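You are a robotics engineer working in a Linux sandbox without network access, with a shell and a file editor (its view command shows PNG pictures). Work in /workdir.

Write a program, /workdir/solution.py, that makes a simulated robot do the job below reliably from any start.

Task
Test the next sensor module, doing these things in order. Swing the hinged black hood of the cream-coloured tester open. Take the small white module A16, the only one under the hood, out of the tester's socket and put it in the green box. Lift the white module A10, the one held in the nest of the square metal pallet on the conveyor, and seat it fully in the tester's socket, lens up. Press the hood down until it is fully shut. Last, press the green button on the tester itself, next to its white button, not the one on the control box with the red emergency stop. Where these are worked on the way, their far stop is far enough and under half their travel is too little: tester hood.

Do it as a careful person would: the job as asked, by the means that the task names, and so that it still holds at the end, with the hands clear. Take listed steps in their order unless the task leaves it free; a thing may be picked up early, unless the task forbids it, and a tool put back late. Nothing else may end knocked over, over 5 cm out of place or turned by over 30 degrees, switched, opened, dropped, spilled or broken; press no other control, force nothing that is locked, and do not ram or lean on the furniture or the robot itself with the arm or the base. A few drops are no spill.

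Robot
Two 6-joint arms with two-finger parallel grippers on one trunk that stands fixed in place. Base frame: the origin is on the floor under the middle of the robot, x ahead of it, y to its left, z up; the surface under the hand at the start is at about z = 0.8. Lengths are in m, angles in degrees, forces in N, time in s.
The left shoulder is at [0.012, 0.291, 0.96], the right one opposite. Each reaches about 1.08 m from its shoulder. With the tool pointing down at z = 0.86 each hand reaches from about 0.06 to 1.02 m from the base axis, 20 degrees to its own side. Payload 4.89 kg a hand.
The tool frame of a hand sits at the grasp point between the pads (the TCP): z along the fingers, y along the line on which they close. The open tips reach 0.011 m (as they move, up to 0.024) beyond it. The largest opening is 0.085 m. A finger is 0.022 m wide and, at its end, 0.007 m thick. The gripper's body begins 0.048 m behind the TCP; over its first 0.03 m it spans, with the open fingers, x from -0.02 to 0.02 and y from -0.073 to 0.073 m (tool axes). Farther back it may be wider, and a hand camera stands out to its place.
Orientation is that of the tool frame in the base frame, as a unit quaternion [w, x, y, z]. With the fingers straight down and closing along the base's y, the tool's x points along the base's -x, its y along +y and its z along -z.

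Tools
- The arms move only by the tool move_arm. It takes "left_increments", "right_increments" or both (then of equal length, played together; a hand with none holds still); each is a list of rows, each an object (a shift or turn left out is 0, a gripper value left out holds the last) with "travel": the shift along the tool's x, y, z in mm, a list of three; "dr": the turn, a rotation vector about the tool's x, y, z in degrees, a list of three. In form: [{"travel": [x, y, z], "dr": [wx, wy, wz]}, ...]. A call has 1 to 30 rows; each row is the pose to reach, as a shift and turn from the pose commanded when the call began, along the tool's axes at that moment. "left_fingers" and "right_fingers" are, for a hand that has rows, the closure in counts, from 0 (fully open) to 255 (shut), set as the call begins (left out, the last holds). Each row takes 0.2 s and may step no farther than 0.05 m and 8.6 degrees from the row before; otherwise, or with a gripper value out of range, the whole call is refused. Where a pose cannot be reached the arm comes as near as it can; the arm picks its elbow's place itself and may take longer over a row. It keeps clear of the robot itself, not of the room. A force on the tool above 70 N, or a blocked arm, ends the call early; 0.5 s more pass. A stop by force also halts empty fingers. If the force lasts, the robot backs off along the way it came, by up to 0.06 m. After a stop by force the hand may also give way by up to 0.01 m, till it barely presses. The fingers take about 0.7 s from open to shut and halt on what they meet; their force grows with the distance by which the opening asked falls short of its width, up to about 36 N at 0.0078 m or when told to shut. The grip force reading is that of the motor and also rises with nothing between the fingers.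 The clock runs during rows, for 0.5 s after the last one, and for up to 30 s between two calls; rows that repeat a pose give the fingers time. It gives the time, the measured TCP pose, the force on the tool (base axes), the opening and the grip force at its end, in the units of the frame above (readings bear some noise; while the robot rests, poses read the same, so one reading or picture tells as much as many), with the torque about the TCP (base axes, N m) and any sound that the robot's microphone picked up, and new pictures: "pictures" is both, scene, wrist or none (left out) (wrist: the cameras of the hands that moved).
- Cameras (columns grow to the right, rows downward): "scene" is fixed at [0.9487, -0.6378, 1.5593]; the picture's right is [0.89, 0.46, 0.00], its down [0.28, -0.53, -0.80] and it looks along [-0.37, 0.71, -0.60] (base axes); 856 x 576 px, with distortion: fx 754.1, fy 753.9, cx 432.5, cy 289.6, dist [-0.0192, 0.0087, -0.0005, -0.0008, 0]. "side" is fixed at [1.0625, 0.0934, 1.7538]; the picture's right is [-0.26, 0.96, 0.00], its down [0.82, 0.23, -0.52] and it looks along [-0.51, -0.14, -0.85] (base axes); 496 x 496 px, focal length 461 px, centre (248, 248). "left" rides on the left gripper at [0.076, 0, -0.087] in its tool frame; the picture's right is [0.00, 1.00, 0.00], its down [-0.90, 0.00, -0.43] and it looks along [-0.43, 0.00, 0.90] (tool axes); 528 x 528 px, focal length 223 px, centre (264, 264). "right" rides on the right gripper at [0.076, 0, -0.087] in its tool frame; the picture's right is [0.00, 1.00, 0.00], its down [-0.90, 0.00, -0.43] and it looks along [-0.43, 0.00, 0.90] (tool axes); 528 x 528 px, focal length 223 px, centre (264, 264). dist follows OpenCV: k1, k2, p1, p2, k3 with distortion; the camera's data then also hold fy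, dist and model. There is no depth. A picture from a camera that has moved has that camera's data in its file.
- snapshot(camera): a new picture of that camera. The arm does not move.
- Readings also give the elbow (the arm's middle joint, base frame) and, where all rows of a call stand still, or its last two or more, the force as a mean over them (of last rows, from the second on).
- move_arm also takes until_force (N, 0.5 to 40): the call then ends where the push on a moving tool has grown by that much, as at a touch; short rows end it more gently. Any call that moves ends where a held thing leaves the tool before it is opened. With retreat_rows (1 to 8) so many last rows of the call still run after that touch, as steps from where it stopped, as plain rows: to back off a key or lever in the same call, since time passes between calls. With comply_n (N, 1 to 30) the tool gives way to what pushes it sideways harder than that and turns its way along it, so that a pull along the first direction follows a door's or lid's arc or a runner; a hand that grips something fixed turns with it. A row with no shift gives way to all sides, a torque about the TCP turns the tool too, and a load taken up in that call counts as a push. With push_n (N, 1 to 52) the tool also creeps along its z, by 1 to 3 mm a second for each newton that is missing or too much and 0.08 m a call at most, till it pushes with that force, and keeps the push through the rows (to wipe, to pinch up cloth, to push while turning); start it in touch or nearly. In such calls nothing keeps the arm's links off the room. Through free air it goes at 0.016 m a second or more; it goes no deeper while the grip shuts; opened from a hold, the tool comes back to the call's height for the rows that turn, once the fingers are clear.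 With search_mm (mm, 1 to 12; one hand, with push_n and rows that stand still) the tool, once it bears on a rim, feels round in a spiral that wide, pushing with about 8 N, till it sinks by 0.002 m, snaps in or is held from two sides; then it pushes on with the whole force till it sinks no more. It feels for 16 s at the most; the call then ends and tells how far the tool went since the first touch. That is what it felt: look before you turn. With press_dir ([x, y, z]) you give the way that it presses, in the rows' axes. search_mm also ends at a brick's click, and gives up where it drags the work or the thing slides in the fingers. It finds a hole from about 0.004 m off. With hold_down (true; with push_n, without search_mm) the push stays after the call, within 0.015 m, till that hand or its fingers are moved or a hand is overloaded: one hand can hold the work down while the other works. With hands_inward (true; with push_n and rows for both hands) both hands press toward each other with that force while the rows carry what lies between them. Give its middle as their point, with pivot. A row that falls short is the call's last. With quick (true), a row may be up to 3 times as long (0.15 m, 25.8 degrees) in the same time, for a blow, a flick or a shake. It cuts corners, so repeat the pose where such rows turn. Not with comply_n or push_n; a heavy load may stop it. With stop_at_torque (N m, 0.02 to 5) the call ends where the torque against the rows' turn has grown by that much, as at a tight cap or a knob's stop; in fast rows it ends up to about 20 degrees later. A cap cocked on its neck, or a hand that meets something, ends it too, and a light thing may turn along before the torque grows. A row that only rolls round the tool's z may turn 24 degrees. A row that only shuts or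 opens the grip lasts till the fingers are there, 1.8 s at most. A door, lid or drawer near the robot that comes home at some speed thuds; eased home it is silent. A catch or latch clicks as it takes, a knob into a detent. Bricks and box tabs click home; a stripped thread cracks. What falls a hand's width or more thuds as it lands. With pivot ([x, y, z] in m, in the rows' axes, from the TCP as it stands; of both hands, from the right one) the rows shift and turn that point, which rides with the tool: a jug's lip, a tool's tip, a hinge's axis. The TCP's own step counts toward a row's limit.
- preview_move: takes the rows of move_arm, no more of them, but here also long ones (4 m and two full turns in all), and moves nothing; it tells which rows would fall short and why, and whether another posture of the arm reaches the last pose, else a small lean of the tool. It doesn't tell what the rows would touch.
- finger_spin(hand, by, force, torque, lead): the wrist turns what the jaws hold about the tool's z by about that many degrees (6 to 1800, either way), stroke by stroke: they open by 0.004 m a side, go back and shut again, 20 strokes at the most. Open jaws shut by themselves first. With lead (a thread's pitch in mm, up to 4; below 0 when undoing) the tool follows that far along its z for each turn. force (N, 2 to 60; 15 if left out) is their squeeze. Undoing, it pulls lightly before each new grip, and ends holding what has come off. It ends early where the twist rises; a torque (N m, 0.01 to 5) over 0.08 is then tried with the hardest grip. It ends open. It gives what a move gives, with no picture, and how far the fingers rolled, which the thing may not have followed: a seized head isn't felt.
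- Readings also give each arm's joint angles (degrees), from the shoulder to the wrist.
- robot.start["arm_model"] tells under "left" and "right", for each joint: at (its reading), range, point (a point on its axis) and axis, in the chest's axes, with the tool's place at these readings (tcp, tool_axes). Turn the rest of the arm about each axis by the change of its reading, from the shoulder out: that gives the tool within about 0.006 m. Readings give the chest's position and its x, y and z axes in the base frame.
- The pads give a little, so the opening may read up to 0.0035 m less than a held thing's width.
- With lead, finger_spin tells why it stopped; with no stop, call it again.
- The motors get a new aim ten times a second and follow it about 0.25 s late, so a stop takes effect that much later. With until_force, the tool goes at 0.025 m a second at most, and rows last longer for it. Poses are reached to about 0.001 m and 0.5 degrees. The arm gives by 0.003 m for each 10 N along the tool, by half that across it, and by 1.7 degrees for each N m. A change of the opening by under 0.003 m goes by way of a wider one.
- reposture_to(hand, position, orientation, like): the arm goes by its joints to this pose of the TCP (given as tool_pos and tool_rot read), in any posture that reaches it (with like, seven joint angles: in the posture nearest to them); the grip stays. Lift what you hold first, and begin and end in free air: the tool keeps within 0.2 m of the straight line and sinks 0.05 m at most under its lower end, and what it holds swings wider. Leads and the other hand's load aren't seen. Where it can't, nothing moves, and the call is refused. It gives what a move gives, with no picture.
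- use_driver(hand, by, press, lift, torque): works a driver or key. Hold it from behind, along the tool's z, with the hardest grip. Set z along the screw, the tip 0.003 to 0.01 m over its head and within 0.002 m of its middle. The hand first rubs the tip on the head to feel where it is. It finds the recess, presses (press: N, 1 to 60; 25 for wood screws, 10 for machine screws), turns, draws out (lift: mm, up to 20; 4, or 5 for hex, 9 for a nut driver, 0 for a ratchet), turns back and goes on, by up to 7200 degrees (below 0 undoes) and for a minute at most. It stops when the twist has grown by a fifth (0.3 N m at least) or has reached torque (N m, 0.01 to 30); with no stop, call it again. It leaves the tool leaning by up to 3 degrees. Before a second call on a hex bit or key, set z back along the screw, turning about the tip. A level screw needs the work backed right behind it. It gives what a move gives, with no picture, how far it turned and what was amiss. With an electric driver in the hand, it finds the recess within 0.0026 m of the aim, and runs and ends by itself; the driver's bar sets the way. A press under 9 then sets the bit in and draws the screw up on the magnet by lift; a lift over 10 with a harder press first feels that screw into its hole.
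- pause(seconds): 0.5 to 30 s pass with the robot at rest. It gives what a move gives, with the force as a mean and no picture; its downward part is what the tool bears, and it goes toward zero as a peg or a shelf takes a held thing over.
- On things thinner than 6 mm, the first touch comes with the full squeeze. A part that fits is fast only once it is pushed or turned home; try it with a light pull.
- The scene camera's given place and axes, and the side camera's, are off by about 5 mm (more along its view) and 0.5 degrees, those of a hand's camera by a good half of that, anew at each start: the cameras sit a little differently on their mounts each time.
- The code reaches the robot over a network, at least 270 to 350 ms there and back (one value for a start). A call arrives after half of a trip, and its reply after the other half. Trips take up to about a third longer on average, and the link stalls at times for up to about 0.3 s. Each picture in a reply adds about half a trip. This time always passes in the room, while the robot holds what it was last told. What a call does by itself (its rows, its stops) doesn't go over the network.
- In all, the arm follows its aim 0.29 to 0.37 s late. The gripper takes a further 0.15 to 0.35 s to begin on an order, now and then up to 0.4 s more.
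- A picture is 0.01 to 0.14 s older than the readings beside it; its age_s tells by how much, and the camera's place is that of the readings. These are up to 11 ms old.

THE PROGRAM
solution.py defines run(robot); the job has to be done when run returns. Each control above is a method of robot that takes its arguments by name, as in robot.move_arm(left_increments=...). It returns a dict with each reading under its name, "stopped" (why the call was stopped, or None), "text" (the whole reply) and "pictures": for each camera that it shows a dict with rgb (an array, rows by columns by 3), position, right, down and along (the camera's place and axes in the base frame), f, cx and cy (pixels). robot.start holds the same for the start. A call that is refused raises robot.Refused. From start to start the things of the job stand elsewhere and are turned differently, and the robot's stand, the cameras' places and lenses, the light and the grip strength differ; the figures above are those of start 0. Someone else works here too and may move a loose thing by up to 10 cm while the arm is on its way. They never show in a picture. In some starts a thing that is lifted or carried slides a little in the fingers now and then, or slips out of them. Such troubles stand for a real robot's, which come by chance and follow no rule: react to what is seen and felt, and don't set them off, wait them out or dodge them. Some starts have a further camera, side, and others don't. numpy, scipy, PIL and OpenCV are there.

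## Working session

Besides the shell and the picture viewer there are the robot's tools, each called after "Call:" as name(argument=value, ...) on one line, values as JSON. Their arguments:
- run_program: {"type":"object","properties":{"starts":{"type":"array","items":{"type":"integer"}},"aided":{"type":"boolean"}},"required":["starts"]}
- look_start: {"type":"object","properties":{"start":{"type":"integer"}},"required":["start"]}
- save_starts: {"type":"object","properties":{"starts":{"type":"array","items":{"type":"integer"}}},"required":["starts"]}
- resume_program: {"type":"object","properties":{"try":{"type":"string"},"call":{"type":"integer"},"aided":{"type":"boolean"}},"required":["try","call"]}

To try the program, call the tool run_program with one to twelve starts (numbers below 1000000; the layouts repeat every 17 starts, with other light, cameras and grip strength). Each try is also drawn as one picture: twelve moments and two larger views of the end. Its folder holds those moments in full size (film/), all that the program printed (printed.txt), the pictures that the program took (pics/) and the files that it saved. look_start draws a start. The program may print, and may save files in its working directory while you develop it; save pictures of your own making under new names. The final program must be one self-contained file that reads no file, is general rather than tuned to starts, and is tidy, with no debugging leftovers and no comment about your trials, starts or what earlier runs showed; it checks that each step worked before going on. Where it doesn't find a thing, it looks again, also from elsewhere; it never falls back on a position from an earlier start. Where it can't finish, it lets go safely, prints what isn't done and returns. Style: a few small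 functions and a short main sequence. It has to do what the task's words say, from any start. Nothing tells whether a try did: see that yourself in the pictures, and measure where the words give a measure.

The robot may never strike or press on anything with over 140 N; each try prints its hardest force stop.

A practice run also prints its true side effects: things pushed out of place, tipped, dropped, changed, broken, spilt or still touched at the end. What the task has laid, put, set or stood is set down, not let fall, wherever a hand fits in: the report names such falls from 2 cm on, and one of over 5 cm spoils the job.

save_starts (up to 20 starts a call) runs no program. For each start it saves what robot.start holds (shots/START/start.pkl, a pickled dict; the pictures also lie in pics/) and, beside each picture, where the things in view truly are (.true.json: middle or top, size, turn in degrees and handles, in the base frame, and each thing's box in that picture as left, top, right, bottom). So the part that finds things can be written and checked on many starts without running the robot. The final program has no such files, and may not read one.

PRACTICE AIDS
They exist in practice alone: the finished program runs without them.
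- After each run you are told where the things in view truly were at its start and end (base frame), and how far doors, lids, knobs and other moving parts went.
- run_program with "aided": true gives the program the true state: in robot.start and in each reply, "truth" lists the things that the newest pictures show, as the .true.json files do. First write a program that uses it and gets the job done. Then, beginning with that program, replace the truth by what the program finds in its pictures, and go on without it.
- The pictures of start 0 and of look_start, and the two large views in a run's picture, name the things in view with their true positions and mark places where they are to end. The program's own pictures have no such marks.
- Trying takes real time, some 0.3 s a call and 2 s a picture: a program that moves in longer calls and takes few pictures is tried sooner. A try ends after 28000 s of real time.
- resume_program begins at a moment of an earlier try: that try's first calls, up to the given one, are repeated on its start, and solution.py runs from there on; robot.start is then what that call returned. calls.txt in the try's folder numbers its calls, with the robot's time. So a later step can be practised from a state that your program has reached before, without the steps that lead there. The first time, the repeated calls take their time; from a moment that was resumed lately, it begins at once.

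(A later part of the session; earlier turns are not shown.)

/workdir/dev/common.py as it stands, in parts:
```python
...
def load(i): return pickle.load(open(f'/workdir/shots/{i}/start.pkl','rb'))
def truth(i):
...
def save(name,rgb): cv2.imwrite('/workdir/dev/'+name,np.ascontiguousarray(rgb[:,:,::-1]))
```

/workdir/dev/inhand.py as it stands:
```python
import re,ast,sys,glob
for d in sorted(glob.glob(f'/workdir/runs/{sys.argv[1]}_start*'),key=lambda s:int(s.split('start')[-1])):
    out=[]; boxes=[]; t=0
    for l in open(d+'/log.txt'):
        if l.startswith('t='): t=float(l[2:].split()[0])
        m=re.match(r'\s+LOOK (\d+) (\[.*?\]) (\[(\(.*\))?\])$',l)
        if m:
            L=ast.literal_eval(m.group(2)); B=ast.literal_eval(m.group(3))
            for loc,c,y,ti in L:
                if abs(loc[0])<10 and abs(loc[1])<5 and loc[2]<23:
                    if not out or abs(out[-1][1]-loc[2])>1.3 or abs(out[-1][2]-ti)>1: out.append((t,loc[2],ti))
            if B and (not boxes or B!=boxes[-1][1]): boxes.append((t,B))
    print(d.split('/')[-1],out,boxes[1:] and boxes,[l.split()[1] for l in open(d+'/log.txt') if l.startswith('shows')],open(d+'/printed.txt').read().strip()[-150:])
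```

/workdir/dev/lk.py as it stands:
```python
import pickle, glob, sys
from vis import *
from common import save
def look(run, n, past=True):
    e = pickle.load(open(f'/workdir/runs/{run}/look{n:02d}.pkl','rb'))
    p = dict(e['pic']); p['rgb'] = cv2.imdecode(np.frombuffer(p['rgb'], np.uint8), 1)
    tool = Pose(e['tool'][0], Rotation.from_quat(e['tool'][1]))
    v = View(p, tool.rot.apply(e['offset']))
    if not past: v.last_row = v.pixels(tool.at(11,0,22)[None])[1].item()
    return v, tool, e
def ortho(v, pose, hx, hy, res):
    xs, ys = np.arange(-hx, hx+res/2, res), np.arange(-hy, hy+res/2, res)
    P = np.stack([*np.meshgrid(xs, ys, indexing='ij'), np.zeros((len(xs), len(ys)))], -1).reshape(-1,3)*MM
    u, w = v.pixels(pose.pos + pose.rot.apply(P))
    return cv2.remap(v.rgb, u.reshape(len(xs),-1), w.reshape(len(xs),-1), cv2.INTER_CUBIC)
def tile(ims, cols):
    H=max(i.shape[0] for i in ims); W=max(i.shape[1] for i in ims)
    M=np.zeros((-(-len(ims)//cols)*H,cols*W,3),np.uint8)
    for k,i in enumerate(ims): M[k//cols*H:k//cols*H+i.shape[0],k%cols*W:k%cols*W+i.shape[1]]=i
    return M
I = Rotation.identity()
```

View /workdir/start0/pics/000_scene.png

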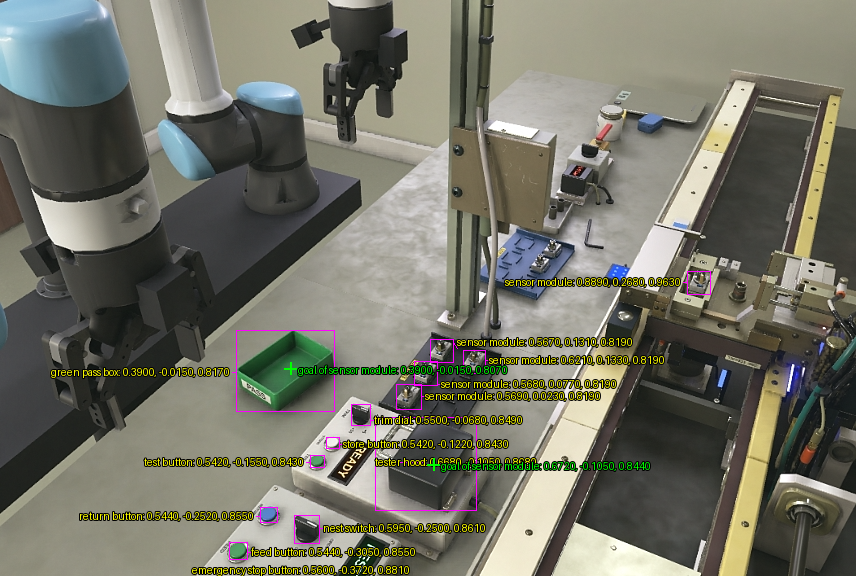

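View /workdir/start0/pics/000_side.png

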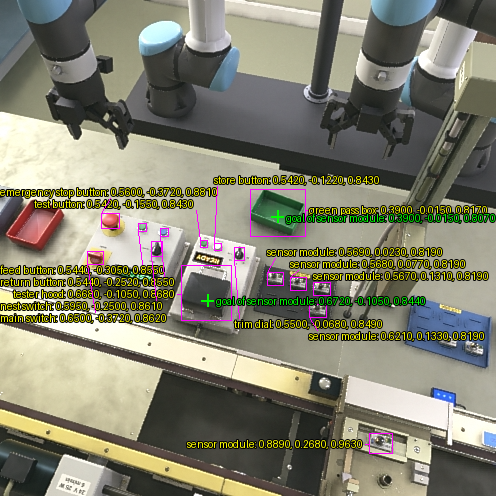

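```bash
cd /workdir; cat runs/007_start0/log.txt | cut -c1-230; ls runs/007_start0; cat shots/0/pics/000_scene.true.json | head -c 3000
```

```text
left camera [-2.5  1.8  3.6]
right camera [-0.8 -2.4  0.6]
  FIT ['SHUT_TESTER'] [ 0.676  -0.1155  0.844 ] yaw -0.0 score 0.76
t=4.8 l [0.3961 0.4045 1.084 ] err [-0.5  0.5 -0.1] [0. 0. 0.] F [0.2, 0.0, -0.4] w 0.0852  
t=8.2 r [ 0.6261 -0.1155  0.984 ] err [ 1.1 -2.1 -0.9] [0. 0. 0.] F [-0.3, -0.1, -0.1] w 0.0854  
  LOOK 0 [] [([0.39, -0.015, 0.817], -10.0)]
  FIT ['SHUT_TESTER'] [ 0.6724 -0.1057  0.844 ] yaw -0.3 score 0.88
t=14.7 r [ 0.5992 -0.1053  0.9251] err [-0.7  2.3  1.3] [-0.   0.1 -0.1] F [0.0, 0.2, -0.4] w 0.0196  
t=17.7 r [ 0.609  -0.1053  0.8884] err [-0.2 -0.2 -1.1] [-0.   0.1 -0.1] F [-0.4, -0.3, -0.5] w 0.019  
t=19.9 r [ 0.6088 -0.1055  0.8873] err [0.4 0.  0.3] [-0.2 -0.1  0.7] F [-0.1, 0.3, -0.2] w 0.0083  
t=26.3 r [ 0.7564 -0.1061  0.9496] err [-0.6  0.4  0.7] [ 0.5  0.3 -0.2] F [-1.8, 5.6, -0.5] w 0.0083  
t=28.9 r [ 0.7558 -0.1057  0.9503] err [ 0.2  0.1 -0.1] [0.  0.2 0. ] F [-0.3, 0.3, -0.1] w 0.018  
t=30.7 r [ 0.7452 -0.1058  0.9918] err [-1.9 -3.   0.6] [-0.2 -0.7 -0.5] F [0.2, -0.2, 0.9] w 0.018  
t=35.4 r [ 0.6724 -0.1057  0.914 ] err [0.9 2.6 0.6] [-0.2  0.  -0. ] F [-1.0, 0.3, 0.7] w 0.046  
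  LOOK 1 [([1.3, -1.7, 56.6], [0.672, -0.105, 0.858], -90.0, 0)] [([0.39, -0.015, 0.817], -10.0)]
shows 0.38
  FIT [] [ 0.6727 -0.1053  0.844 ] yaw 0.1 score 0.87
t=38.6 r [ 0.6727 -0.1053  0.899 ] err [-0.2 -1.  -0.3] [0.2 0.2 0.1] F [-0.2, 0.5, -0.3] w 0.046  
t=40.2 r [ 0.6727 -0.1053  0.884 ] err [-0.2 -0.6 -0.4] [-0.2  0.   0.1] F [0.6, 0.0, 0.4] w 0.046  
t=41.9 r [ 0.6727 -0.1053  0.884 ] err [-0.8  0.2 -0.2] [-0.2  0.   0.1] F [0.1, -0.5, 0.2] w 0.046  
t=43.5 r [ 0.6727 -0.1053  0.884 ] err [0.9 0.1 0.7] [ 0.5 -0.3  0.1] F [0.3, -0.4, 0.6] w 0.046  
  LOOK 2 [([1.8, -0.0, 26.7], [0.672, -0.105, 0.858], -90.0, 0)] [([0.39, -0.015, 0.817], -10.0)]
t=46.4 r [ 0.6727 -0.1053  0.871 ] err [-0.1 -0.5 -0.1] [0.2 0.2 0.1] F [0.2, -1.0, -0.5] w 0.046  
t=48.8 r [ 0.6726 -0.1058  0.8709] err [ 0.1 -0.1  0.5] [-0.1 -0.1 -0.1] F [-0.3, 0.3, 1.4] w 0.0339  
  LOOK 3 [([0.7, -0.1, 13.4], [0.672, -0.106, 0.858], -90.0, 0)] [([0.39, -0.015, 0.817], -10.0)]
t=51.3 r [ 0.6727 -0.1053  0.919 ] err [ 0.7 -0.  -1.3] [-0.1  0.3  0.3] F [-0.2, -0.3, 0.1] w 0.0339  
  LOOK 4 [([0.3, 0.3, 13.7], [0.673, -0.105, 0.904], -90.0, 0)] [([0.39, -0.015, 0.817], -10.0)]
  LOOK 5 scene [([0.673, -0.105, 0.904], -90.0, 0), ([0.889, 0.268, 0.963], -90.0, 0)] [([0.39, -0.015, 0.817], -10.0)]
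  FIT ['BOX'] [ 0.427  -0.0345  0.8   ] yaw 21.5 score 0.39
t=55.8 r [ 0.457  -0.0345  0.92  ] err [ 0.2  1.9 -1.5] [-0.1 -0.1 -0.3] F [0.4, -1.6, 0.0] w 0.0339  
  LOOK 6 [([0.2, -0.4, 13.5], [0.457, -0.033, 0.905], -90.0, 0)] [([0.39, -0.015, 0.817], -10.0)]
  LOOK 7 [([0.2, -0.4, 13.5], [0.457, -0.033, 0.905], -90.0, 0)] [([0.39, -0.015, 0.817], -10.0)]
  FIT ['BOX'] [ 0.3912 -0.015   0.8   ] yaw -10.3 score 0.83
t=59.5 r [ 0.3912 -0.015   0.89  ] err [ 0.4 -0.3  0.4] [0.2 0.  0.2] F [0.5, 0.4, 0.0] w 0.0339  
  LOOK 8 [([0.6, 0.2, 13.4], [0.391, -0.015, 0.877], -90.0, 0)] [([0.39, -0.015, 0.817], -10.0)]
  LOOK 9 [([0.6, 0.2, 13.4], [0.391, -0.015, 0.877], -90.0, 0)] [([0.39, -0.015, 0.817], -10.0)]
  FIT ['BOX'] [ 0.3927 -0.0153  0.8   ] yaw -10.1 score 0.88
t=63.2 r [ 0.3927 -0.0153  0.845 ] err [-0.6  0.4 -0.7] [-0.3 -0.1 -0.3] F [-0.1, -0.3, -0.4] w 0.0339  
t=65.3 r [ 0.3927 -0.0153  0.82  ] err [ 0.4 -0.9 11.4] [0.1 0.1 0.2] F [0.5, -0.3, 0.0] w 0.0339  stopped in row 6 (right hand): TOUCH
  LOOK 10 [([1.1, 0.2, 13.4], [0.392, -0.016, 0.818], -90.0, 0)] [([0.39, -0.015, 0.817], -10.0)]
t=68.1 r [ 0.3931 -0.0162  0.8314] err [-0.1  0.1  0. ] [0. 0. 0.] F [-0.1, 0.2, 0.1] w 0.044  
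t=70.1 r [ 0.3927 -0.0153  0.9   ] err [-0.9  1.1  0.5] [-0.2 -0.3 -0.3] F [0.1, 0.5, 0.1] w 0.044  
  LOOK 11 [([0.3, -1.5, 82.5], [0.392, -0.016, 0.818], -90.0, 0)] [([0.39, -0.015, 0.817], -10.0)]
t=75.1 r [ 0.551  -0.3851  1.044 ] err [ 2.1 -0.3 -0.7] [0.2 0.2 0.1] F [-0.6, 0.2, -0.2] w 0.044  
  FIT ['PALLET'] [0.8924 0.256  0.949 ] yaw 1.0 score 0.78
t=82.0 l [0.8924 0.256  1.034 ] err [-0.3 -1.3 -1.3] [ 0.  -0.1  0.1] F [0.5, 0.0, -0.3] w 0.0464  
  LOOK 12 [([3.0, 13.4, 69.7], [0.889, 0.268, 0.963], -90.0, 0)] [([0.39, -0.015, 0.817], -10.0)]
  FIT ['NEST'] [0.8901 0.2681 0.949 ] yaw 0.2 score 0.61
t=85.2 l [0.8871 0.2681 1.004 ] err [-0.1  0.2  1. ] [0.  0.  0.1] F [-0.5, 0.4, 0.6] w 0.0464  
t=86.7 l [0.8871 0.2681 0.989 ] err [0.  0.2 0.3] [0.  0.  0.1] F [-0.8, -0.3, -0.9] w 0.0464  
  LOOK 13 [([-1.9, -0.3, 26.3], [0.889, 0.268, 0.963], -90.0, 0)] [([0.39, -0.015, 0.817], -10.0)]
t=89.5 l [0.8871 0.2681 0.976 ] err [-0.2  0.3 -0.2] [ 0.   0.1 -0.4] F [-0.4, 0.6, -0.1] w 0.0464  
t=92.0 l [0.8869 0.2684 0.9758] err [0.1 0.  0.2] [-0.  -0.1  0. ] F [0.4, 0.2, 1.1] w 0.0339  
  LOOK 14 [([-2.0, -0.4, 13.0], [0.889, 0.268, 0.963], -91.0, 0)] [([0.39, -0.015, 0.817], -10.0)]
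t=94.5 l [0.8871 0.2681 1.019 ] err [ 0.  -1.  -0.5] [-0.   0.   0.1] F [0.3, 0.5, 0.0] w 0.0339  
  LOOK 15 [([-1.9, -0.1, 13.5], [0.889, 0.267, 1.005], -90.0, 0)] [([0.39, -0.015, 0.817], -10.0)]
t=97.7 l [0.8051 0.4136 1.019 ] err [0.8 2.1 1.2] [-0.1 -0.1  0.1] F [1.6, 0.5, 0.1] w 0.0339  
  LOOK 16 [([-2.1, 0.3, 13.2], [0.808, 0.416, 1.007], -90.0, 0)] [([0.39, -0.015, 0.817], -10.0)]
t=100.8 l [0.6751 0.4143 1.004 ] err [-1.3 -0.1  0.8] [ 0.2  0.1 -0. ] F [-0.1, 0.8, 0.0] w 0.0339  
  LOOK 17 [([-2.2, -0.2, 13.8], [0.676, 0.414, 0.991], -90.0, 0)] [([0.39, -0.015, 0.817], -10.0)]
t=104.8 l [0.4151 0.4157 0.919 ] err [ 1.7 -0.7 -0.7] [-0.1  0.  -0. ] F [-0.3, -0.8, -0.6] w 0.0339  
  LOOK 18 [([-2.2, 0.0, 13.3], [0.419, 0.415, 0.905], -91.0, 0)] [([0.39, -0.015, 0.817], -10.0)]
t=110.0 l [ 0.4127 -0.0543  0.919 ] err [ 0.7 -1.6  2.3] [-0.1  0.  -0. ] F [-0.5, -0.1, -0.2] w 0.0339  
  LOOK 19 [([21.6, 40.0, 103.2], [0.392, -0.016, 0.818], -90.0, 0), ([-2.6, -0.1, 13.3], [0.416, -0.056, 0.908], -91.0, 0)] [([0.39, -0.015, 0.817], -10.0)]
t=113.0 l [ 0.5424 -0.105   0.919 ] err [ 0.1  0.5 -1.1] [-0.1  0.  -0. ] F [-0.1, 0.7, 0.1] w 0.0339  
  LOOK 20 [([151.0, 87.8, 99.7], [0.392, -0.016, 0.818], -90.0, 0), ([-1.5, 0.5, 12.9], [0.544, -0.104, 0.905], -91.0, 0)] [([0.39, -0.015, 0.817], -10.0)]
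t=116.1 l [ 0.6824 -0.1057  0.919 ] err [-2.1 -0.8  0.4] [-0.1  0.  -0. ] F [0.4, -0.7, -0.5] w 0.0339  
  LOOK 21 [([288.8, 89.0, 101.2], [0.392, -0.016, 0.818], -90.0, 0), ([-1.7, 0.5, 13.4], [0.682, -0.106, 0.906], -91.0, 0)] [([0.39, -0.015, 0.817], -10.0)]
  LOOK 22 [([288.8, 89.0, 101.2], [0.392, -0.016, 0.818], -90.0, 0), ([-1.7, 0.5, 13.4], [0.682, -0.106, 0.906], -91.0, 0)] [([0.39, -0.015, 0.817], -10.0)]
  FIT ['SOCKET'] [ 0.6725 -0.1045  0.844 ] yaw 0.2 score 0.92
t=119.5 l [ 0.6694 -0.1045  0.882 ] err [-0.2  2.3 -1.3] [ 0.3  0.2 -0. ] F [-0.2, -0.7, -1.1] w 0.0339  
t=121.1 l [ 0.6694 -0.1045  0.882 ] err [ 0.9  0.5 -0.2] [-0.1  0.   0.5] F [-0.1, -0.4, -0.2] w 0.0339  
t=122.7 l [ 0.6694 -0.1045  0.882 ] err [ 0.7 -0.9  0. ] [-0.1  0.  -0. ] F [-1.3, 0.4, 0.5] w 0.0339  
  LOOK 23 [([278.6, 87.9, 63.8], [0.392, -0.016, 0.818], -90.0, 0), ([-1.9, 0.4, 13.0], [0.672, -0.105, 0.869], -91.0, 0)] [([0.39, -0.015, 0.817], -10.0)]
t=126.0 l [ 0.6694 -0.1045  0.864 ] err [-0.2  0.1  6.9] [-0.1  0.  -0. ] F [-1.0, -0.5, 1.1] w 0.0339  stopped in row 9 (left hand): TOUCH
  LOOK 24 [([277.7, 86.8, 52.7], [0.392, -0.016, 0.818], -90.0, 0), ([-2.8, 0.4, 12.9], [0.672, -0.104, 0.858], -90.0, 0)] [([0.39, -0.015, 0.817], -10.0)]
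shows 0.97
t=128.9 l [ 0.6692 -0.1044  0.8709] err [ 0.4 -1.   0.3] [ 0.2 -0.3  0. ] F [-0.2, 0.4, 0.3] w 0.044  
t=130.7 l [ 0.6725 -0.1045  0.914 ] err [-0.   0.2 -0.4] [-0.1  0.  -0. ] F [-0.1, 0.4, -0.1] w 0.044  
  LOOK 25 [([281.0, 86.8, 95.4], [0.392, -0.016, 0.818], -90.0, 0), ([0.5, -0.6, 55.6], [0.672, -0.105, 0.858], -90.0, 0)] [([0.39, -0.015, 0.817], -10.0)]
shows 0.96
t=137.3 l [0.3945 0.2958 1.084 ] err [0.5 1.  0.3] [ 0.1  0.1 -0. ] F [0.4, 0.2, 0.2] w 0.044  
t=140.9 r [ 0.6724 -0.1057  0.994 ] err [0.8 0.6 1.8] [ 0.1 -0.   0.1] F [0.7, -0.1, 0.0] w 0.0189  
t=145.0 r [ 0.7481 -0.1061  0.9854] err [-0.2 -0.8 -1.9] [-0.4 -0.2  0.1] F [0.0, -0.6, 0.5] w 0.0189  
t=148.0 r [ 0.7579 -0.1061  0.9487] err [ 0.1  0.1 -0.2] [ 0.1 -0.   0.1] F [0.1, -0.9, 0.3] w 0.0189  
t=150.4 r [ 0.758  -0.106   0.9485] err [0.1 0.  0.3] [ 0.   0.  -0.2] F [0.1, -0.3, 1.2] w 0.0078  
t=156.8 r [ 0.6086 -0.1053  0.8867] err [ 0.1 -0.2  2.3] [-0.7 -0.2  0.4] F [3.1, -3.2, 5.8] w 0.0078 click 
t=159.8 r [ 0.6087 -0.1055  0.889 ] err [0. 0. 0.] [-0.   0.   0.3] F [-0.3, 1.0, 0.0] w 0.0179  
t=161.6 r [ 0.5974 -0.105   0.9305] err [-1.1  0.5 -0.8] [ 0.9  0.4 -1. ] F [-0.4, 0.7, -0.9] w 0.0179  
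t=165.8 r [ 0.6504 -0.1056  0.916 ] err [ 0.3  0.1 -1. ] [0.  0.1 0.3] F [0.3, 0.5, 0.4] w 0.0  
t=168.8 r [ 0.6504 -0.1056  0.899 ] err [0.5 0.2 7.3] [-0.  -0.1 -0. ] F [1.2, -0.1, 1.1] w 0.0  stopped in row 10 (right hand): TOUCH
t=170.9 r [ 0.6124 -0.1054  0.944 ] err [ 1.2  0.5 -0.8] [-0.  -0.1 -0. ] F [-0.2, 0.0, -0.3] w 0.0  
  LOOK 26 [([222.4, 87.6, 124.8], [0.392, -0.016, 0.818], -90.0, 0), ([-58.2, 0.2, 85.3], [0.672, -0.105, 0.858], -90.0, 0)] [([0.39, -0.015, 0.817], -10.0)]
shows 0.97
t=173.5 r [ 0.5422 -0.155   0.924 ] err [-0.5 -1.3 -0.3] [-0.1  0.1 -0. ] F [0.2, 0.1, 0.7] w 0.0  
t=175.3 r [ 0.5422 -0.155   0.882 ] err [-1.1  1.2  0.5] [-0.1  0.2 -0. ] F [-0.5, 0.0, -0.2] w 0.0  
t=177.0 r [ 0.5422 -0.155   0.882 ] err [ 0.7 -0.1 -0.7] [ 0.2 -0.3 -0. ] F [-0.2, 0.0, 0.2] w 0.0  
t=178.7 r [ 0.5422 -0.155   0.882 ] err [0.5 0.1 0.4] [-0.1  0.2 -0. ] F [-0.2, 0.1, 0.7] w 0.0  
t=182.2 r [ 0.5422 -0.155   0.862 ] err [-0.4  0.   6.8] [-0.1  0.1 -0. ] F [-0.8, 0.1, 1.9] w 0.0 click stopped in row 13 (right hand): TOUCH
t=185.0 r [ 0.6124 -0.1054  0.974 ] err [ 0.3  0.4 -0.8] [0.  0.  0.1] F [0.3, 0.4, 0.1] w 0.0  
  LOOK 27 [([221.1, 88.1, 155.2], [0.392, -0.016, 0.818], -90.0, 0), ([-59.3, 0.2, 115.2], [0.672, -0.105, 0.858], -90.0, 0)] [([0.39, -0.015, 0.817], -10.0)]
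shows 0.37
calls.txt
film
film.png
log.txt
look00.pkl
look01.pkl
look02.pkl
look03.pkl
look04.pkl
look05.pkl
look06.pkl
look07.pkl
look08.pkl
look09.pkl
look10.pkl
look11.pkl
look12.pkl
look13.pkl
look14.pkl
look15.pkl
look16.pkl
look17.pkl
look18.pkl
look19.pkl
look20.pkl
look21.pkl
look22.pkl
look23.pkl
look24.pkl
look25.pkl
look26.pkl
look27.pkl
pics
printed.txt
solution.py
{"time_s": 0.0, "things": [{"name": "tester hood", "centre": [0.668, -0.105, 0.868], "handles": [[0.613, -0.105, 0.872]], "moves": "turns", "axis": [0.0, 1.0, 0.0], "pivot": [0.711, 0.2, 0.844], "now": -0.0, "shut_open": [0.0, 105.0], "box": [375, 417, 476, 510]}, {"name": "green pass box", "centre": [0.39, -0.015, 0.817], "size": [0.084, 0.115, 0.034], "yaw": -10.0, "tilt": 0, "foot_top_z": [0.8, 0.834], "box": [236, 330, 334, 411]}, {"name": "sensor module", "centre": [0.889, 0.268, 0.963], "size": [0.034, 0.022, 0.027], "yaw": -90.0, "tilt": 0, "foot_top_z": [0.949, 0.976], "box": [687, 271, 710, 294]}, {"name": "tester socket", "top": [0.672, -0.105, 0.844], "size": [0.037, 0.025], "yaw": -90.0}, {"name": "test button", "centre": [0.542, -0.155, 0.843], "handles": [[0.542, -0.155, 0.847]], "moves": "slides", "axis": [0.0, 0.0, -1.0], "now": -0.0, "shut_open": [0.0, 0.003], "box": [310, 455, 324, 467]}, {"name": "emergency stop button", "centre": [0.56, -0.372, 0.881], "handles": [[0.56, -0.372, 0.883]], "moves": "slides", "axis": [0.0, 0.0, -1.0], "now": 0.0, "shut_open": [0.0, 0.007], "box": [192, 577, 219, 582]}, {"name": "feed button", "centre": [0.544, -0.305, 0.855], "handles": [[0.544, -0.305, 0.859]], "moves": "slides", "axis": [0.0, 0.0, -1.0], "now": -0.0, "shut_open": [0.0, 0.003], "box": [229, 542, 247, 559]}, {"name": "return button", "centre": [0.544, -0.252, 0.855], "handles": [[0.544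, -0.252, 0.859]], "moves": "slides", "axis": [0.0, 0.0, -1.0], "now": -0.0, "shut_open": [0.0, 0.003], "box": [260, 507, 277, 522]}, {"name": "nest switch", "centre": [0.595, -0.25, 0.861], "handles": [[0.595, -0.25, 0.867]], "moves": "turns", "axis": [0.0, 0.0, -1.0], "pivot": [0.595, -0.25, 0.852], "now": 0.0, "shut_open": [0.0, 90.0], "box": [294, 515, 319, 543]}, {"name": "main switch", "centre": [0.65, -0.372, 0.862], "handles": [[0.65, -0.372, 0.868]], "moves": "turns", "axis": [0.0, 0.0, -1.0], "pivot": [0.65, -0.372, 0.854], "now": 90.0, "shut_open": [0.0, 90.0]}, {"name": "store button", "centre": [0.542, -0.122, 0.843], "handles": [[0.542, -0.122, 0.847]], "moves": "slides", "axis": [0.0, 0.0, -1.0], "now": -0.0, "shut_open": [0.0, 0.003], "box": [326, 437, 339, 448]}, {"name": "sensor module", "centre": [0.567, 0.131, 0.819], "size": [0.034, 0.022, 0.027], "yaw": -89.0, "tilt": 0, "foot_top_z": [0.805, 0.832], "box": [430, 339, 453, 362]}, {"name": "sensor module", "centre": [0.568, 0.077, 0.819], "size": [0.034, 0.022, 0.027], "yaw": -89.0, "tilt": 0, "foot_top_z": [0.805, 0.832], "box": [414, 361, 437, 385]}, {"name": "sensor module", "centre": [0.569, 0.023, 0.819], "size": [0.034, 0.022, 0.027], "yaw": -89.0, "tilt": 0, "foot_top_z": [0.805, 0.832], "box": [396, 384, 421, 409]}, {"name": "trim dial", "centre": [0.55, -0.068, 0.849], "handles": [[0.55, -0.068, 0.855]], "moves": "turns", "axis": [0.0, 0.0, -1.0], "pivot": [0.55, -0.068, 0.84], "now": 0.0, "shut_open": [-90.0, 90.0], "box": [351, 404, 370, 425]}, {"name": "sensor module
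```

```bash
cd /workdir/dev; python3 inhand.py 007; python3 inhand.py 008; for r in 007_start3 008_start12 008_start14 008_start1 008_start13; do echo == $r; tail -12 ../runs/$r/log.txt | cut -c1-260; done
```

```text
007_start0 [(48.8, 13.4, 0)] [] ['0.38', '0.97', '0.96', '0.97', '0.37'] done
007_start2 [(50.0, 13.5, 0)] [] ['0.38', '0.96', '0.96', '0.96', '0.41'] done
007_start3 [(48.5, 13.1, 0), (96.5, 14.4, 0)] [] ['0.45'] Not done: LOST
007_start4 [(45.5, 13.3, 0)] [] ['0.30', '0.96', '0.96', '0.95', '0.32'] done
007_start6 [(44.8, 13.3, 0)] [] ['0.36', '0.93', '0.92', '0.97', '0.37'] done
007_start7 [(45.9, 13.5, 0), (61.6, 16.2, 0), (90.1, 13.1, 0), (107.2, 16.0, 1), (110.0, 19.3, 3)] [] ['0.41', '0.39', '0.40', '0.39', '0.39', '0.95', '0.40', '0.57', '0.57'] done
008_start1 [(47.2, 13.2, 0)] [] ['0.34'] Not done: LOST
008_start3 [(48.0, 13.6, 0), (101.4, 15.2, 2)] [] ['0.45', '0.41', '0.92'] done
008_start7 [(47.0, 13.1, 0)] [] ['0.36', '0.95', '0.96'] done
008_start8 [(47.3, 13.4, 0)] [] ['0.43', '0.90', '0.91'] done
008_start9 [(48.7, 13.4, 1)] [] ['0.39', '0.97', '0.97'] done
008_start10 [(47.5, 13.9, 0), (90.7, 12.6, 0)] [] ['0.39', '0.44', '0.46'] Not done: not seated
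008_start11 [(49.2, 13.2, 1)] [] ['0.34', '0.97', '0.92'] done
008_start12 [(47.3, 13.4, 0)] [] ['0.46'] Not done: LOST
008_start13 [(48.3, 13.4, 0), (94.8, 17.1, 1)] [] ['0.38'] Not done: LOST
008_start14 [(45.9, 13.4, 0)] [] ['0.34'] Not done: LOST
008_start15 [(48.2, 13.3, 0)] [] ['0.34', '0.98', '0.96'] done
008_start16 [(49.2, 13.7, 0), (93.9, 8.8, 0)] [] ['0.35'] Not done: bad grip
== 007_start3
t=102.5 l [0.6223 0.514  1.004 ] err [-2.4  4.1  0.8] [-0.  -0.1  0.2] F [0.6, -0.7, 0.3] w 0.034  
  LOOK 17 [([-3.1, -0.1, 14.8], [0.623, 0.518, 0.99], -90.0, 0)] [([0.28, 0.079, 0.817], -143.0)]
t=106.4 l [0.3623 0.5141 0.919 ] err [ 2.5 -1.1  1.6] [-0.  -0.1 -0.2] F [0.7, 0.3, 0.1] w 0.034  
  LOOK 18 [([-2.2, 0.0, 14.6], [0.367, 0.513, 0.906], -91.0, 0)] [([0.28, 0.079, 0.817], -143.0)]
t=109.4 l [0.3623 0.0441 0.919 ] err [  0.9 274.8   0.3] [ 0.3 -0.1 -0.3] F [-0.4, 1.3, 0.1] w 0.0 thud stopped in row 9 (left hand): the held thing left the tool
  LOOK 19 [([80.0, -241.0, 99.7], [0.282, 0.079, 0.818], -90.0, 0), ([33.0, 104.3, 108.9], [0.331, 0.424, 0.811], -85.0, 90)] [([0.28, 0.079, 0.817], -143.0)]
t=112.5 l [0.3632 0.3189 0.9193] err [-0.2  1.9  0. ] [0.1 0.1 0. ] F [0.4, 0.0, 0.4] w 0.0852  
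  LOOK 20 [([79.5, -243.1, 99.4], [0.282, 0.079, 0.818], -90.0, 0), ([32.6, 102.1, 109.1], [0.331, 0.424, 0.811], -85.0, 90)] [([0.28, 0.079, 0.817], -143.0)]
t=115.2 l [0.363  0.3208 0.9593] err [ 0.8  0.1 -0.2] [0. 0. 0.] F [-0.4, -1.0, 0.5] w 0.0852  
  LOOK 21 [([80.3, -243.5, 139.2], [0.282, 0.079, 0.818], -90.0, 0), ([33.4, 101.7, 148.9], [0.331, 0.424, 0.811], -85.0, 90)] [([0.28, 0.079, 0.817], -143.0)]
  LOOK 22 scene [([0.282, 0.079, 0.818], -90.0, 0), ([0.331, 0.424, 0.811], -85.0, 90)] [([0.28, 0.079, 0.817], -143.0)]
  SCENE [([0.282, 0.079, 0.818], -90.0, 0), ([0.331, 0.424, 0.811], -85.0, 90)] [([0.28, 0.079, 0.817], -143.0)]
== 008_start12
t=95.3 l [0.8371 0.3181 0.973 ] err [-0.   0.4  2.6] [-0.  -0.1 -0.1] F [-0.4, 0.1, 3.4] w 0.0339  
  LOOK 16 [([-1.9, -0.5, 12.6], [0.839, 0.318, 0.963], -91.0, 0)] [([0.312, -0.067, 0.817], 95.0)]
t=101.4 l [0.3427 0.4651 0.884 ] err [-1.   0.3  0.8] [ 0.   0.2 -0.4] F [0.2, -0.6, 0.6] w 0.0339  
  LOOK 17 [([-2.4, -0.4, 12.8], [0.344, 0.465, 0.872], -91.0, 0)] [([0.312, -0.067, 0.817], 95.0)]
t=103.9 l [0.342  0.0251 0.884 ] err [  0.6 283.4   0.7] [ 0.7  0.2 -0.3] F [0.8, 0.5, 0.0] w 0.0  stopped in row 6 (left hand): the held thing left the tool
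  LOOK 18 [([-84.1, 94.1, 74.5], [0.427, 0.403, 0.811], 173.0, 90)] [([0.312, -0.067, 0.817], 95.0)]
t=106.9 l [0.3426 0.3085 0.8847] err [0.2 0.4 0. ] [ 0.1  0.1 -0.1] F [-0.6, -0.1, -0.7] w 0.0851  
  LOOK 19 [([-83.9, 93.7, 74.5], [0.427, 0.403, 0.811], 173.0, 90)] [([0.312, -0.067, 0.817], 95.0)]
t=109.6 l [0.3426 0.3085 0.9247] err [ 0.5 -0.5 -0.8] [ 0.1  0.1 -0.1] F [-0.4, -1.1, -0.5] w 0.0851  
  LOOK 20 [([-83.8, 94.1, 113.7], [0.427, 0.403, 0.811], 173.0, 90)] [([0.312, -0.067, 0.817], 95.0)]
  LOOK 21 scene [([0.301, -0.28, 0.814], -90.0, 0), ([0.427, 0.403, 0.811], 173.0, 90)] [([0.312, -0.067, 0.817], 95.0)]
  SCENE [([0.301, -0.28, 0.814], -90.0, 0), ([0.427, 0.403, 0.811], 173.0, 90)] [([0.312, -0.067, 0.817], 95.0)]
== 008_start14
t=100.0 l [0.3417 0.4644 0.884 ] err [-1.7 -0.9 -2.4] [-0.1 -0.1 -0. ] F [0.3, -0.5, 1.2] w 0.0341  
  LOOK 17 [([-3.0, 0.5, 13.6], [0.343, 0.464, 0.868], -90.0, 0)] [([0.376, 0.084, 0.817], -136.0)]
t=104.2 l [0.3418 0.0244 0.884 ] err [-1.2 -2.4 -0.8] [-0.1 -0.1 -0. ] F [0.0, -0.4, 0.2] w 0.0341  
  LOOK 18 [([-2.4, 0.0, 13.2], [0.343, 0.022, 0.87], -90.0, 0)] [([0.376, 0.084, 0.817], -136.0)]
t=108.1 l [ 0.6318 -0.0555  0.914 ] err [-0.7  0.5  0.3] [-0.   0.1 -0. ] F [0.8, 0.2, 0.2] w 0.0002  stopped in row 12 (left hand): the held thing left the tool
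  LOOK 19 [([121.0, -8.0, 57.5], [0.51, -0.063, 0.857], -89.0, 29)] [([0.376, 0.084, 0.817], -136.0)]
t=111.1 l [ 0.6311 -0.055   0.9143] err [-0.1 -0.1  0.1] [0. 0. 0.] F [0.2, 0.5, -0.8] w 0.0851  
  LOOK 20 [([120.9, -7.9, 57.6], [0.51, -0.063, 0.857], -89.0, 29)] [([0.376, 0.084, 0.817], -136.0)]
t=113.7 l [ 0.6311 -0.055   0.9543] err [-1.1  0.1  0.7] [0. 0. 0.] F [0.3, -0.2, -0.8] w 0.0851  
  LOOK 21 [([119.8, -8.1, 98.2], [0.51, -0.063, 0.857], -89.0, 29)] [([0.376, 0.084, 0.817], -136.0)]
  LOOK 22 scene [([0.262, -0.65, 0.814], -90.0, 0), ([0.51, -0.063, 0.857], -89.0, 29)] [([0.376, 0.084, 0.817], -136.0)]
  SCENE [([0.262, -0.65, 0.814], -90.0, 0), ([0.51, -0.063, 0.857], -89.0, 29)] [([0.376, 0.084, 0.817], -136.0)]
== 008_start1
t=52.0 r [ 0.4322 -0.2318  0.89  ] err [-1.   1.1 -2.4] [-0.1  0.1  0.2] F [-0.5, 0.6, 0.5] w 0.0341  
  LOOK 5 [([0.2, -0.3, 13.6], [0.431, -0.231, 0.874], -90.0, 0)] [([0.295, -0.025, 0.817], -168.0)]
  LOOK 6 [([0.2, -0.3, 13.6], [0.431, -0.231, 0.874], -90.0, 0)] [([0.295, -0.025, 0.817], -168.0)]
  FIT ['BOX'] [ 0.4315 -0.2586  0.8   ] yaw -32.2 score 0.18
t=55.0 r [ 0.4315 -0.2586  0.88  ] err [-0.7  0.3 -1.6] [-0.1  0.1  0.2] F [0.0, -0.3, -0.7] w 0.0  
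  LOOK 7 [([-0.3, 0.4, 64.4], [0.431, -0.258, 0.814], -90.0, 0)] [([0.295, -0.025, 0.817], -168.0)]
t=58.3 r [ 0.4315 -0.2586  0.88  ] err [-0.7  0.4 -1.6] [-0.1  0.1  0.2] F [0.2, -0.1, -0.1] w 0.0854  
  LOOK 8 [([-0.3, 0.3, 64.4], [0.431, -0.258, 0.814], -90.0, 0)] [([0.295, -0.025, 0.817], -168.0)]
t=61.0 r [ 0.4315 -0.2586  0.92  ] err [-1.4  0.4 -1.3] [-0.1  0.1  0.2] F [-0.2, 0.0, 0.8] w 0.0854  
  LOOK 9 [([-1.1, 0.4, 104.7], [0.431, -0.258, 0.814], -90.0, 0)] [([0.295, -0.025, 0.817], -168.0)]
  LOOK 10 scene [([0.431, -0.258, 0.814], -90.0, 0), ([0.839, 0.318, 0.963], -90.0, 0)] [([0.295, -0.025, 0.817], -168.0)]
  SCENE [([0.431, -0.258, 0.814], -90.0, 0), ([0.839, 0.318, 0.963], -90.0, 0)] [([0.295, -0.025, 0.817], -168.0)]
== 008_start13
t=88.7 l [0.8381 0.367  0.973 ] err [-0.3  0.9  2.8] [ 0.  -0.2  0.3] F [-0.6, 0.8, 4.1] w 0.0343  
  LOOK 13 [([-1.1, 0.1, 12.8], [0.839, 0.368, 0.963], -90.0, 0)] [([0.378, 0.023, 0.817], 92.0)]
t=94.8 l [0.3412 0.5144 0.884 ] err [-1.6  0.9 -1.9] [-0.2 -0.   0.2] F [-0.8, 0.4, -0.3] w 0.0343  
  LOOK 14 [([-1.4, -0.2, 17.1], [0.341, 0.515, 0.865], -90.0, 1)] [([0.378, 0.023, 0.817], 92.0)]
t=99.1 l [0.3416 0.0744 0.884 ] err [-0.6 -1.  -0.2] [-0.2 -0.1  0.2] F [-0.3, 0.2, -0.6] w 0.014  
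  LOOK 15 [([-36.7, -50.3, 66.1], [0.378, 0.023, 0.818], -90.0, 0), ([-2.0, 5.7, 27.8], [0.343, 0.079, 0.856], -87.0, 2)] [([0.378, 0.023, 0.817], 92.0)]
t=102.2 l [0.3416 0.0744 0.884 ] err [-0.5 -1.  -0.3] [-0.2 -0.1  0.2] F [-0.3, 0.6, 1.0] w 0.0847  
  LOOK 16 [([-36.6, -50.3, 66.0], [0.378, 0.023, 0.818], -90.0, 0), ([40.1, 37.1, 72.5], [0.301, 0.11, 0.811], 138.0, 90)] [([0.378, 0.023, 0.817], 92.0)]
t=105.0 l [0.3416 0.0744 0.924 ] err [-0.2 -0.3  0.5] [-0.2 -0.   0.2] F [-0.2, -0.2, 0.4] w 0.0847  
  LOOK 17 [([-36.4, -50.8, 106.7], [0.378, 0.023, 0.818], -90.0, 0), ([40.3, 36.5, 113.4], [0.301, 0.11, 0.811], 138.0, 90)] [([0.378, 0.023, 0.817], 92.0)]
  LOOK 18 scene [([0.378, 0.023, 0.818], -90.0, 0), ([0.301, 0.11, 0.811], 138.0, 90)] [([0.378, 0.023, 0.817], 92.0)]
  SCENE [([0.378, 0.023, 0.818], -90.0, 0), ([0.301, 0.11, 0.811], 138.0, 90)] [([0.378, 0.023, 0.817], 92.0)]
```

```bash
cd /workdir/dev; cat armmodel.py; cat t10.py; nproc; free -g; cat ../runs/008_start14/calls.txt | head -20
```

```text
import numpy as np
def left_caps(tcp,yaw=0):
    b=np.array([0.06,0.42,0.96]); d=np.array(tcp[:2])-b[:2]; r=np.hypot(*d)
    a=np.arctan2(d[1],d[0])+np.arcsin(0.127/r)
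    f=np.array([np.cos(a),np.sin(a),0]); n=np.array([-np.sin(a),np.cos(a),0]); z=np.array([0,0,1.])
    R=np.sqrt(r*r-0.127**2)-0.1; H=tcp[2]+0.242-0.96; D=np.hypot(R,H)
    e=np.arctan2(H,R)+np.arccos(np.clip((0.425**2+D*D-0.392**2)/(2*0.425*D),-1,1))
    E=b+0.425*(np.cos(e)*f+np.sin(e)*z); W=b+R*f+H*z; T=np.array(tcp,float)
    cy=np.array([-np.sin(yaw),np.cos(yaw),0]); cx=np.array([np.cos(yaw),np.sin(yaw),0])
    return dict(upper=(b-0.138*n,E-0.138*n,0.055),elbow=(E-0.16*n,E+0.0*n,0.06),fore=(E,W,0.042),w1=(W+0.025*n,W-0.127*n,0.042),
      w2=(W-0.127*n,W-0.127*n+0.1*f,0.042),w3=(T+0.1*z,T+0.26*z,0.045),grip=(T+0.06*z-0.055*cy,T+0.06*z+0.055*cy,0.025),cam=(T+0.09*z,T+0.09*z-0.076*cx,0.025)),D
BOX=[((-0.16,0.325,0.8),(-0.10,0.375,1.41)),((-0.17,0.315,1.34),(-0.085,0.385,1.415)),((-0.16,0.315,0.98),(0.02,0.385,1.14))]
def clear(tcp,S,yaw=0):
    caps,D=left_caps(tcp,yaw); best=(9,None)
    for k,(A,B,r) in caps.items():
        P=A+(B-A)*np.linspace(0,1,40)[:,None]-[S[0],S[1],0]
        for lo,hi in BOX:
            d=np.linalg.norm(np.maximum(0,np.maximum(lo-P,P-np.array(hi))),axis=1).min()-r
            if d<best[0]: best=(round(float(d),3),k)
    return best
if __name__=='__main__':
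    path=[(0.1,0,0.95),(0,0,0.86),(0,0,1.05),(-0.28,0.05,1.05),(-0.28,0.52,1.05),(0.15,0.52,1.08),(0.217,0.373,1.08),(0.217,0.373,0.96)]
    for S,st in (((0.672,-0.105),(0.4561,0.1302,1.155)),((0.672,-0.005),(0.5167,0.2173,1.17)),((0.622,-0.005),(0.4204,0.2197,1.15)),((0.622,-0.105),(0.44,0.13,1.15))):
        print(S,'start',clear(st,S))
        for a,b in zip(path,path[1:]):
            a=np.array(a)+[*S,0]; b=np.array(b)+[*S,0]
            print('  ',b.round(2),min(clear(a+(b-a)*t,S) for t in np.linspace(0,1,30)),round(left_caps(b)[1],3))
from armmodel import *
for S in ((0.672,-0.105),(0.622,-0.005),(0.672,-0.005)):
  for z in (0.83,0.90,0.96):
    print(S,z,'  y=',' '.join('%4d'%y for y in range(-100,701,50)))
    for x in (-400,-350,-300,-250,-200,-150,-100,-50,0,50,100):
        print('   x=%4d               '%x,' '.join('%4d'%min(999,1000*clear((S[0]+x/1e3,S[1]+y/1e3,z),S)[0]) for y in range(-100,701,50)))
    if S[1]!=-0.105: break
2
               total        used        free      shared  buff/cache   available
Mem:               3           0           3           0           0           3
Swap:              0           0           0
1 5.2 s move_arm
2 8.0 s move_arm
3 8.4 s snapshot
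4 14.6 s move_arm
5 17.6 s move_arm
6 19.8 s move_arm
7 26.2 s move_arm
8 28.3 s move_arm
9 30.1 s move_arm
10 34.7 s move_arm
11 35.2 s snapshot
12 38.0 s move_arm
13 39.6 s move_arm
14 41.1 s move_arm
15 41.4 s snapshot
16 43.8 s move_arm
17 45.9 s move_arm
18 46.2 s snapshot
19 46.6 s snapshot
20 50.8 s move_arm
```

```bash
cd /workdir/dev; python3 t10.py; python3 - <<'E'
from common import *
import pickle
for i in range(17):
    s=load(i); t=truth(i)
    S=t['tester socket']['top']
    print(i,S[:2],'box',t['green pass box']['centre'][:2],t['green pass box']['yaw'],'L',np.round(s['left_tool_pos'],2),'R',np.round(s['right_tool_pos'],2), 'side' in s['pictures'], np.round(s['chest position'],3) if 'chest position' in s else [k for k in s if 'chest' in k])
E
```

```text
(0.672, -0.105) 0.83   y= -100  -50    0   50  100  150  200  250  300  350  400  450  500  550  600  650  700
   x=-400                 247  217  184  162  156  166  184  204  195  195  195  204  221  243  269  284  278
   x=-350                 220  190  154  128  120  130  148  156  146  145  146  156  177  200  230  266  275
   x=-300                 194  168  127   95   82   92  109  109   96   95   96  109  132  159  195  236  262
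   x=-250                 169  146  105   66   45   53   69   66   46   45   46   66   89  125  167  213  245
   x=-200                 146  122   94   46   10   11   27   20   -2   -5   -2   20   56  101  150  199  225
   x=-150                 124  100   72   41   -9  -31  -17   -5  -30  -45  -30   -5   45   95  145  185  204
   x=-100                 103   79   52   23   -9  -42  -42  -36  -38  -45  -30   -5   45   95  138  178  182
   x= -50                  83   60   34    5  -26  -42  -42  -42  -42  -45  -30   14   55   96  138  163  160
   x=   0                  64   42   17   -9  -36  -42  -42  -42  -42  -45  -30   14   56   98  141  138  139
   x=  50                  48   25    0  -22  -42  -42  -42  -42  -42  -42  -27   15   58  100  116  117  122
   x= 100                  33   10  -14  -38  -42  -42  -42  -42  -42  -42  -27   16   59   97   98  103  112
(0.672, -0.105) 0.9   y= -100  -50    0   50  100  150  200  250  300  350  400  450  500  550  600  650  700
   x=-400                 251  217  184  162  156  166  184  204  195  195  195  204  221  240  264  284  282
   x=-350                 224  190  154  128  120  130  148  156  146  145  146  156  175  195  224  259  288
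   x=-300                 199  168  127   95   82   92  109  109   96   95   96  109  129  154  189  228  271
   x=-250                 174  152  105   66   45   53   69   66   46   45   46   66   85  119  160  204  251
   x=-200                 151  128   94   46   10   11   27   20   -2   -5   -2   20   50   94  141  190  235
   x=-150                 129  106   80   41   -9  -31  -17   -5  -30  -45  -30   -5   38   87  136  185  224
   x=-100                 109   86   60   31   -8  -42  -42  -36  -38  -45  -30   -5   38   87  136  178  212
   x= -50                  90   67   41   13  -17  -42  -42  -42  -42  -45  -30   -3   38   87  136  180  186
   x=   0                  66   49   24   -3  -33  -42  -42  -40  -40  -45  -30   -3   38   87  136  165  159
   x=  50                  48   26    9  -17  -42  -42  -41  -40  -40  -40  -27   12   45   91  139  136  135
   x= 100                  33   10  -14  -30  -42  -42  -34  -40  -40  -40  -27   16   59  102  112  112  116
(0.672, -0.105) 0.96   y= -100  -50    0   50  100  150  200  250  300  350  400  450  500  550  600  650  700
   x=-400                 247  224  191  167  158  166  184  204  195  195  195  204  221  239  263  284  282
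   x=-350                 223  198  161  134  122  130  148  156  146  145  146  156  174  195  223  258  288
   x=-300                 199  177  135  102   86   92  109  109   96   95   96  109  127  153  188  227  270
   x=-250                 174  152  115   74   49   53   69   66   46   45   46   66   83  117  159  203  250
   x=-200                 151  128  103   55   16   11   27   16   -2   -5   -2   16   47   92  140  189  238
   x=-150                 129  106   80   51    1  -31  -16  -15  -30  -45  -30  -15   35   85  135  185  232
   x=-100                 109   86   60   31    0  -42  -42  -33  -30  -45  -30  -15   35   85  135  185  228
   x= -50                  90   67   41   13  -17  -42  -42  -42  -42  -45  -30  -15   35   85  135  185  206
   x=   0                  69   49   24   -3  -32  -42  -42  -27  -39  -45  -30  -15   35   85  135  185  176
   x=  50                  48   30    9  -18  -42  -42  -40   -5  -11  -25  -11    7   42   89  138  152  147
   x= 100                  33   10  -13  -31  -42  -42  -31    3   -9  -21   -9   40   75  111  125  122  122
(0.622, -0.005) 0.83   y= -100  -50    0   50  100  150  200  250  300  350  400  450  500  550  600  650  700
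   x=-400                 251  218  187  170  170  189  218  204  195  195  195  204  217  214  212  190  179
   x=-350                 228  192  158  138  137  156  177  156  146  145  146  156  177  200  218  200  182
   x=-300                 205  169  131  106  102  119  132  109   96   95   96  109  132  159  192  198  177
   x=-250                 183  153  109   76   65   79   89   66   46   45   46   66   89  125  165  186  166
   x=-200                 164  136   95   52   28   37   56   20   -2   -5   -2   20   56  101  141  169  151
   x=-150                 146  118   88   42   -2   -7   11   -5  -30  -45  -30   -5   45   89  124  148  134
   x=-100                 128  103   72   41   -5  -42  -35  -15  -30  -45  -41   -5   37   75  116  125  114
   x= -50                 112   89   61   28   -5  -42  -42  -42  -42  -45  -42   -6   35   77  115  102   93
   x=   0                  97   74   49   22   -9  -42  -42  -42  -42  -45  -42   -4   38   80   88   78   73
   x=  50                  79   61   37   11  -17  -42  -42  -42  -42  -42  -42   -2   41   73   62   55   56
   x= 100                  59   49   26    1  -25  -42  -42  -42  -42  -42  -42    0   43   49   42   40   46
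(0.672, -0.005) 0.83   y= -100  -50    0   50  100  150  200  250  300  350  400  450  500  550  600  650  700
   x=-400                 259  223  197  183  186  206  221  204  195  195  195  204  221  243  263  250  232
   x=-350                 235  196  166  150  151  169  177  156  146  145  146  156  177  200  230  248  227
   x=-300                 215  173  138  116  113  129  132  109   96   95   96  109  132  159  195  227  216
   x=-250                 194  154  114   84   74   87   89   66   46   45   46   66   89  125  167  203  201
   x=-200                 173  144   97   57   35   43   56   20   -2   -5   -2   20   56  101  149  183  183
   x=-150                 154  126   91   43    2   -1   15   -5  -30  -45  -30   -5   45   95  130  169  163
   x=-100                 137  109   79   43   -4  -42  -32  -14  -30  -45  -39   -5   41   80  121  152  142
   x= -50                 121   95   65   33   -3  -42  -42  -42  -42  -45  -42   -4   38   80  123  127  120
   x=   0                 105   81   54   23   -9  -42  -42  -42  -42  -45  -42   -2   41   83  112  104  101
   x=  50                  88   67   43   16  -12  -42  -42  -42  -42  -42  -42    0   43   86   89   85   87
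   x= 100                  72   51   29    7  -20  -42  -42  -42  -42  -42  -41    2   45   75   67   64   67
0 [0.672, -0.105] box [0.39, -0.015] -10.0 L [0.46 0.13 1.16] R [ 0.53 -0.34  1.13] True [ 0.   -0.    0.96]
1 [0.622, -0.055] box [0.295, -0.025] -168.0 L [0.44 0.18 1.12] R [ 0.53 -0.19  1.12] True [-0.   -0.    0.96]
2 [0.622, -0.055] box [0.234, 0.016] -20.0 L [0.44 0.18 1.17] R [ 0.62 -0.35  1.12] True [0.   0.   0.96]
3 [0.622, -0.005] box [0.28, 0.079] -143.0 L [0.44 0.17 1.14] R [ 0.53 -0.17  1.1 ] True [0.   0.   0.96]
4 [0.672, -0.105] box [0.294, -0.023] -51.0 L [0.46 0.1  1.12] R [ 0.56 -0.36  1.13] True [-0.    0.    0.96]
5 [0.672, -0.005] box [0.326, -0.032] 139.0 L [0.52 0.22 1.17] R [ 0.53 -0.18  1.19] True [-0.    0.    0.96]
6 [0.672, -0.105] box [0.349, -0.093] 64.0 L [0.45 0.16 1.2 ] R [ 0.47 -0.3   1.16] True [-0.   -0.    0.96]
7 [0.622, -0.005] box [0.273, 0.058] -109.0 L [0.42 0.22 1.15] R [ 0.54 -0.17  1.13] True [0.   0.   0.96]
8 [0.622, -0.005] box [0.242, 0.018] -86.0 L [0.42 0.21 1.18] R [ 0.52 -0.21  1.17] True [-0.   -0.    0.96]
9 [0.622, -0.055] box [0.345, 0.027] -68.0 L [0.44 0.16 1.17] R [ 0.52 -0.2   1.11] True [ 0.   -0.    0.96]
10 [0.622, -0.055] box [0.391, 0.062] 150.0 L [0.43 0.2  1.16] R [ 0.52 -0.22  1.12] True [0.   0.   0.96]
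11 [0.622, -0.055] box [0.26, -0.022] -171.0 L [0.44 0.17 1.12] R [ 0.5  -0.26  1.11] True [-0.   -0.    0.96]
12 [0.622, -0.055] box [0.312, -0.067] 95.0 L [0.45 0.15 1.14] R [ 0.57 -0.23  1.17] True [-0.   -0.    0.96]
13 [0.622, -0.005] box [0.378, 0.023] 92.0 L [0.44 0.17 1.15] R [ 0.53 -0.19  1.2 ] True [0.   0.   0.96]
14 [0.622, -0.055] box [0.376, 0.084] -136.0 L [0.45 0.15 1.11] R [ 0.53 -0.19  1.12] True [-0.   -0.    0.96]
15 [0.622, -0.055] box [0.346, 0.009] -99.0 L [0.45 0.15 1.14] R [ 0.5  -0.26  1.17] True [ 0.   -0.    0.96]
16 [0.622, -0.055] box [0.345, -0.067] 67.0 L [0.43 0.21 1.12] R [ 0.66 -0.4   1.11] True [ 0.   -0.    0.96]
```

```bash
cd /workdir/dev; python3 - <<'E'
from lk import *
ims=[]
for run,n in (('007_start3',21),('008_start12',20),('008_start13',17),('008_start14',21),('007_start0',16),('007_start0',17)):
    v,tool,e=look(run,n); ims.append(v.rgb)
save('a.png',tile(ims,3))
E
```

```text
(no output)
```

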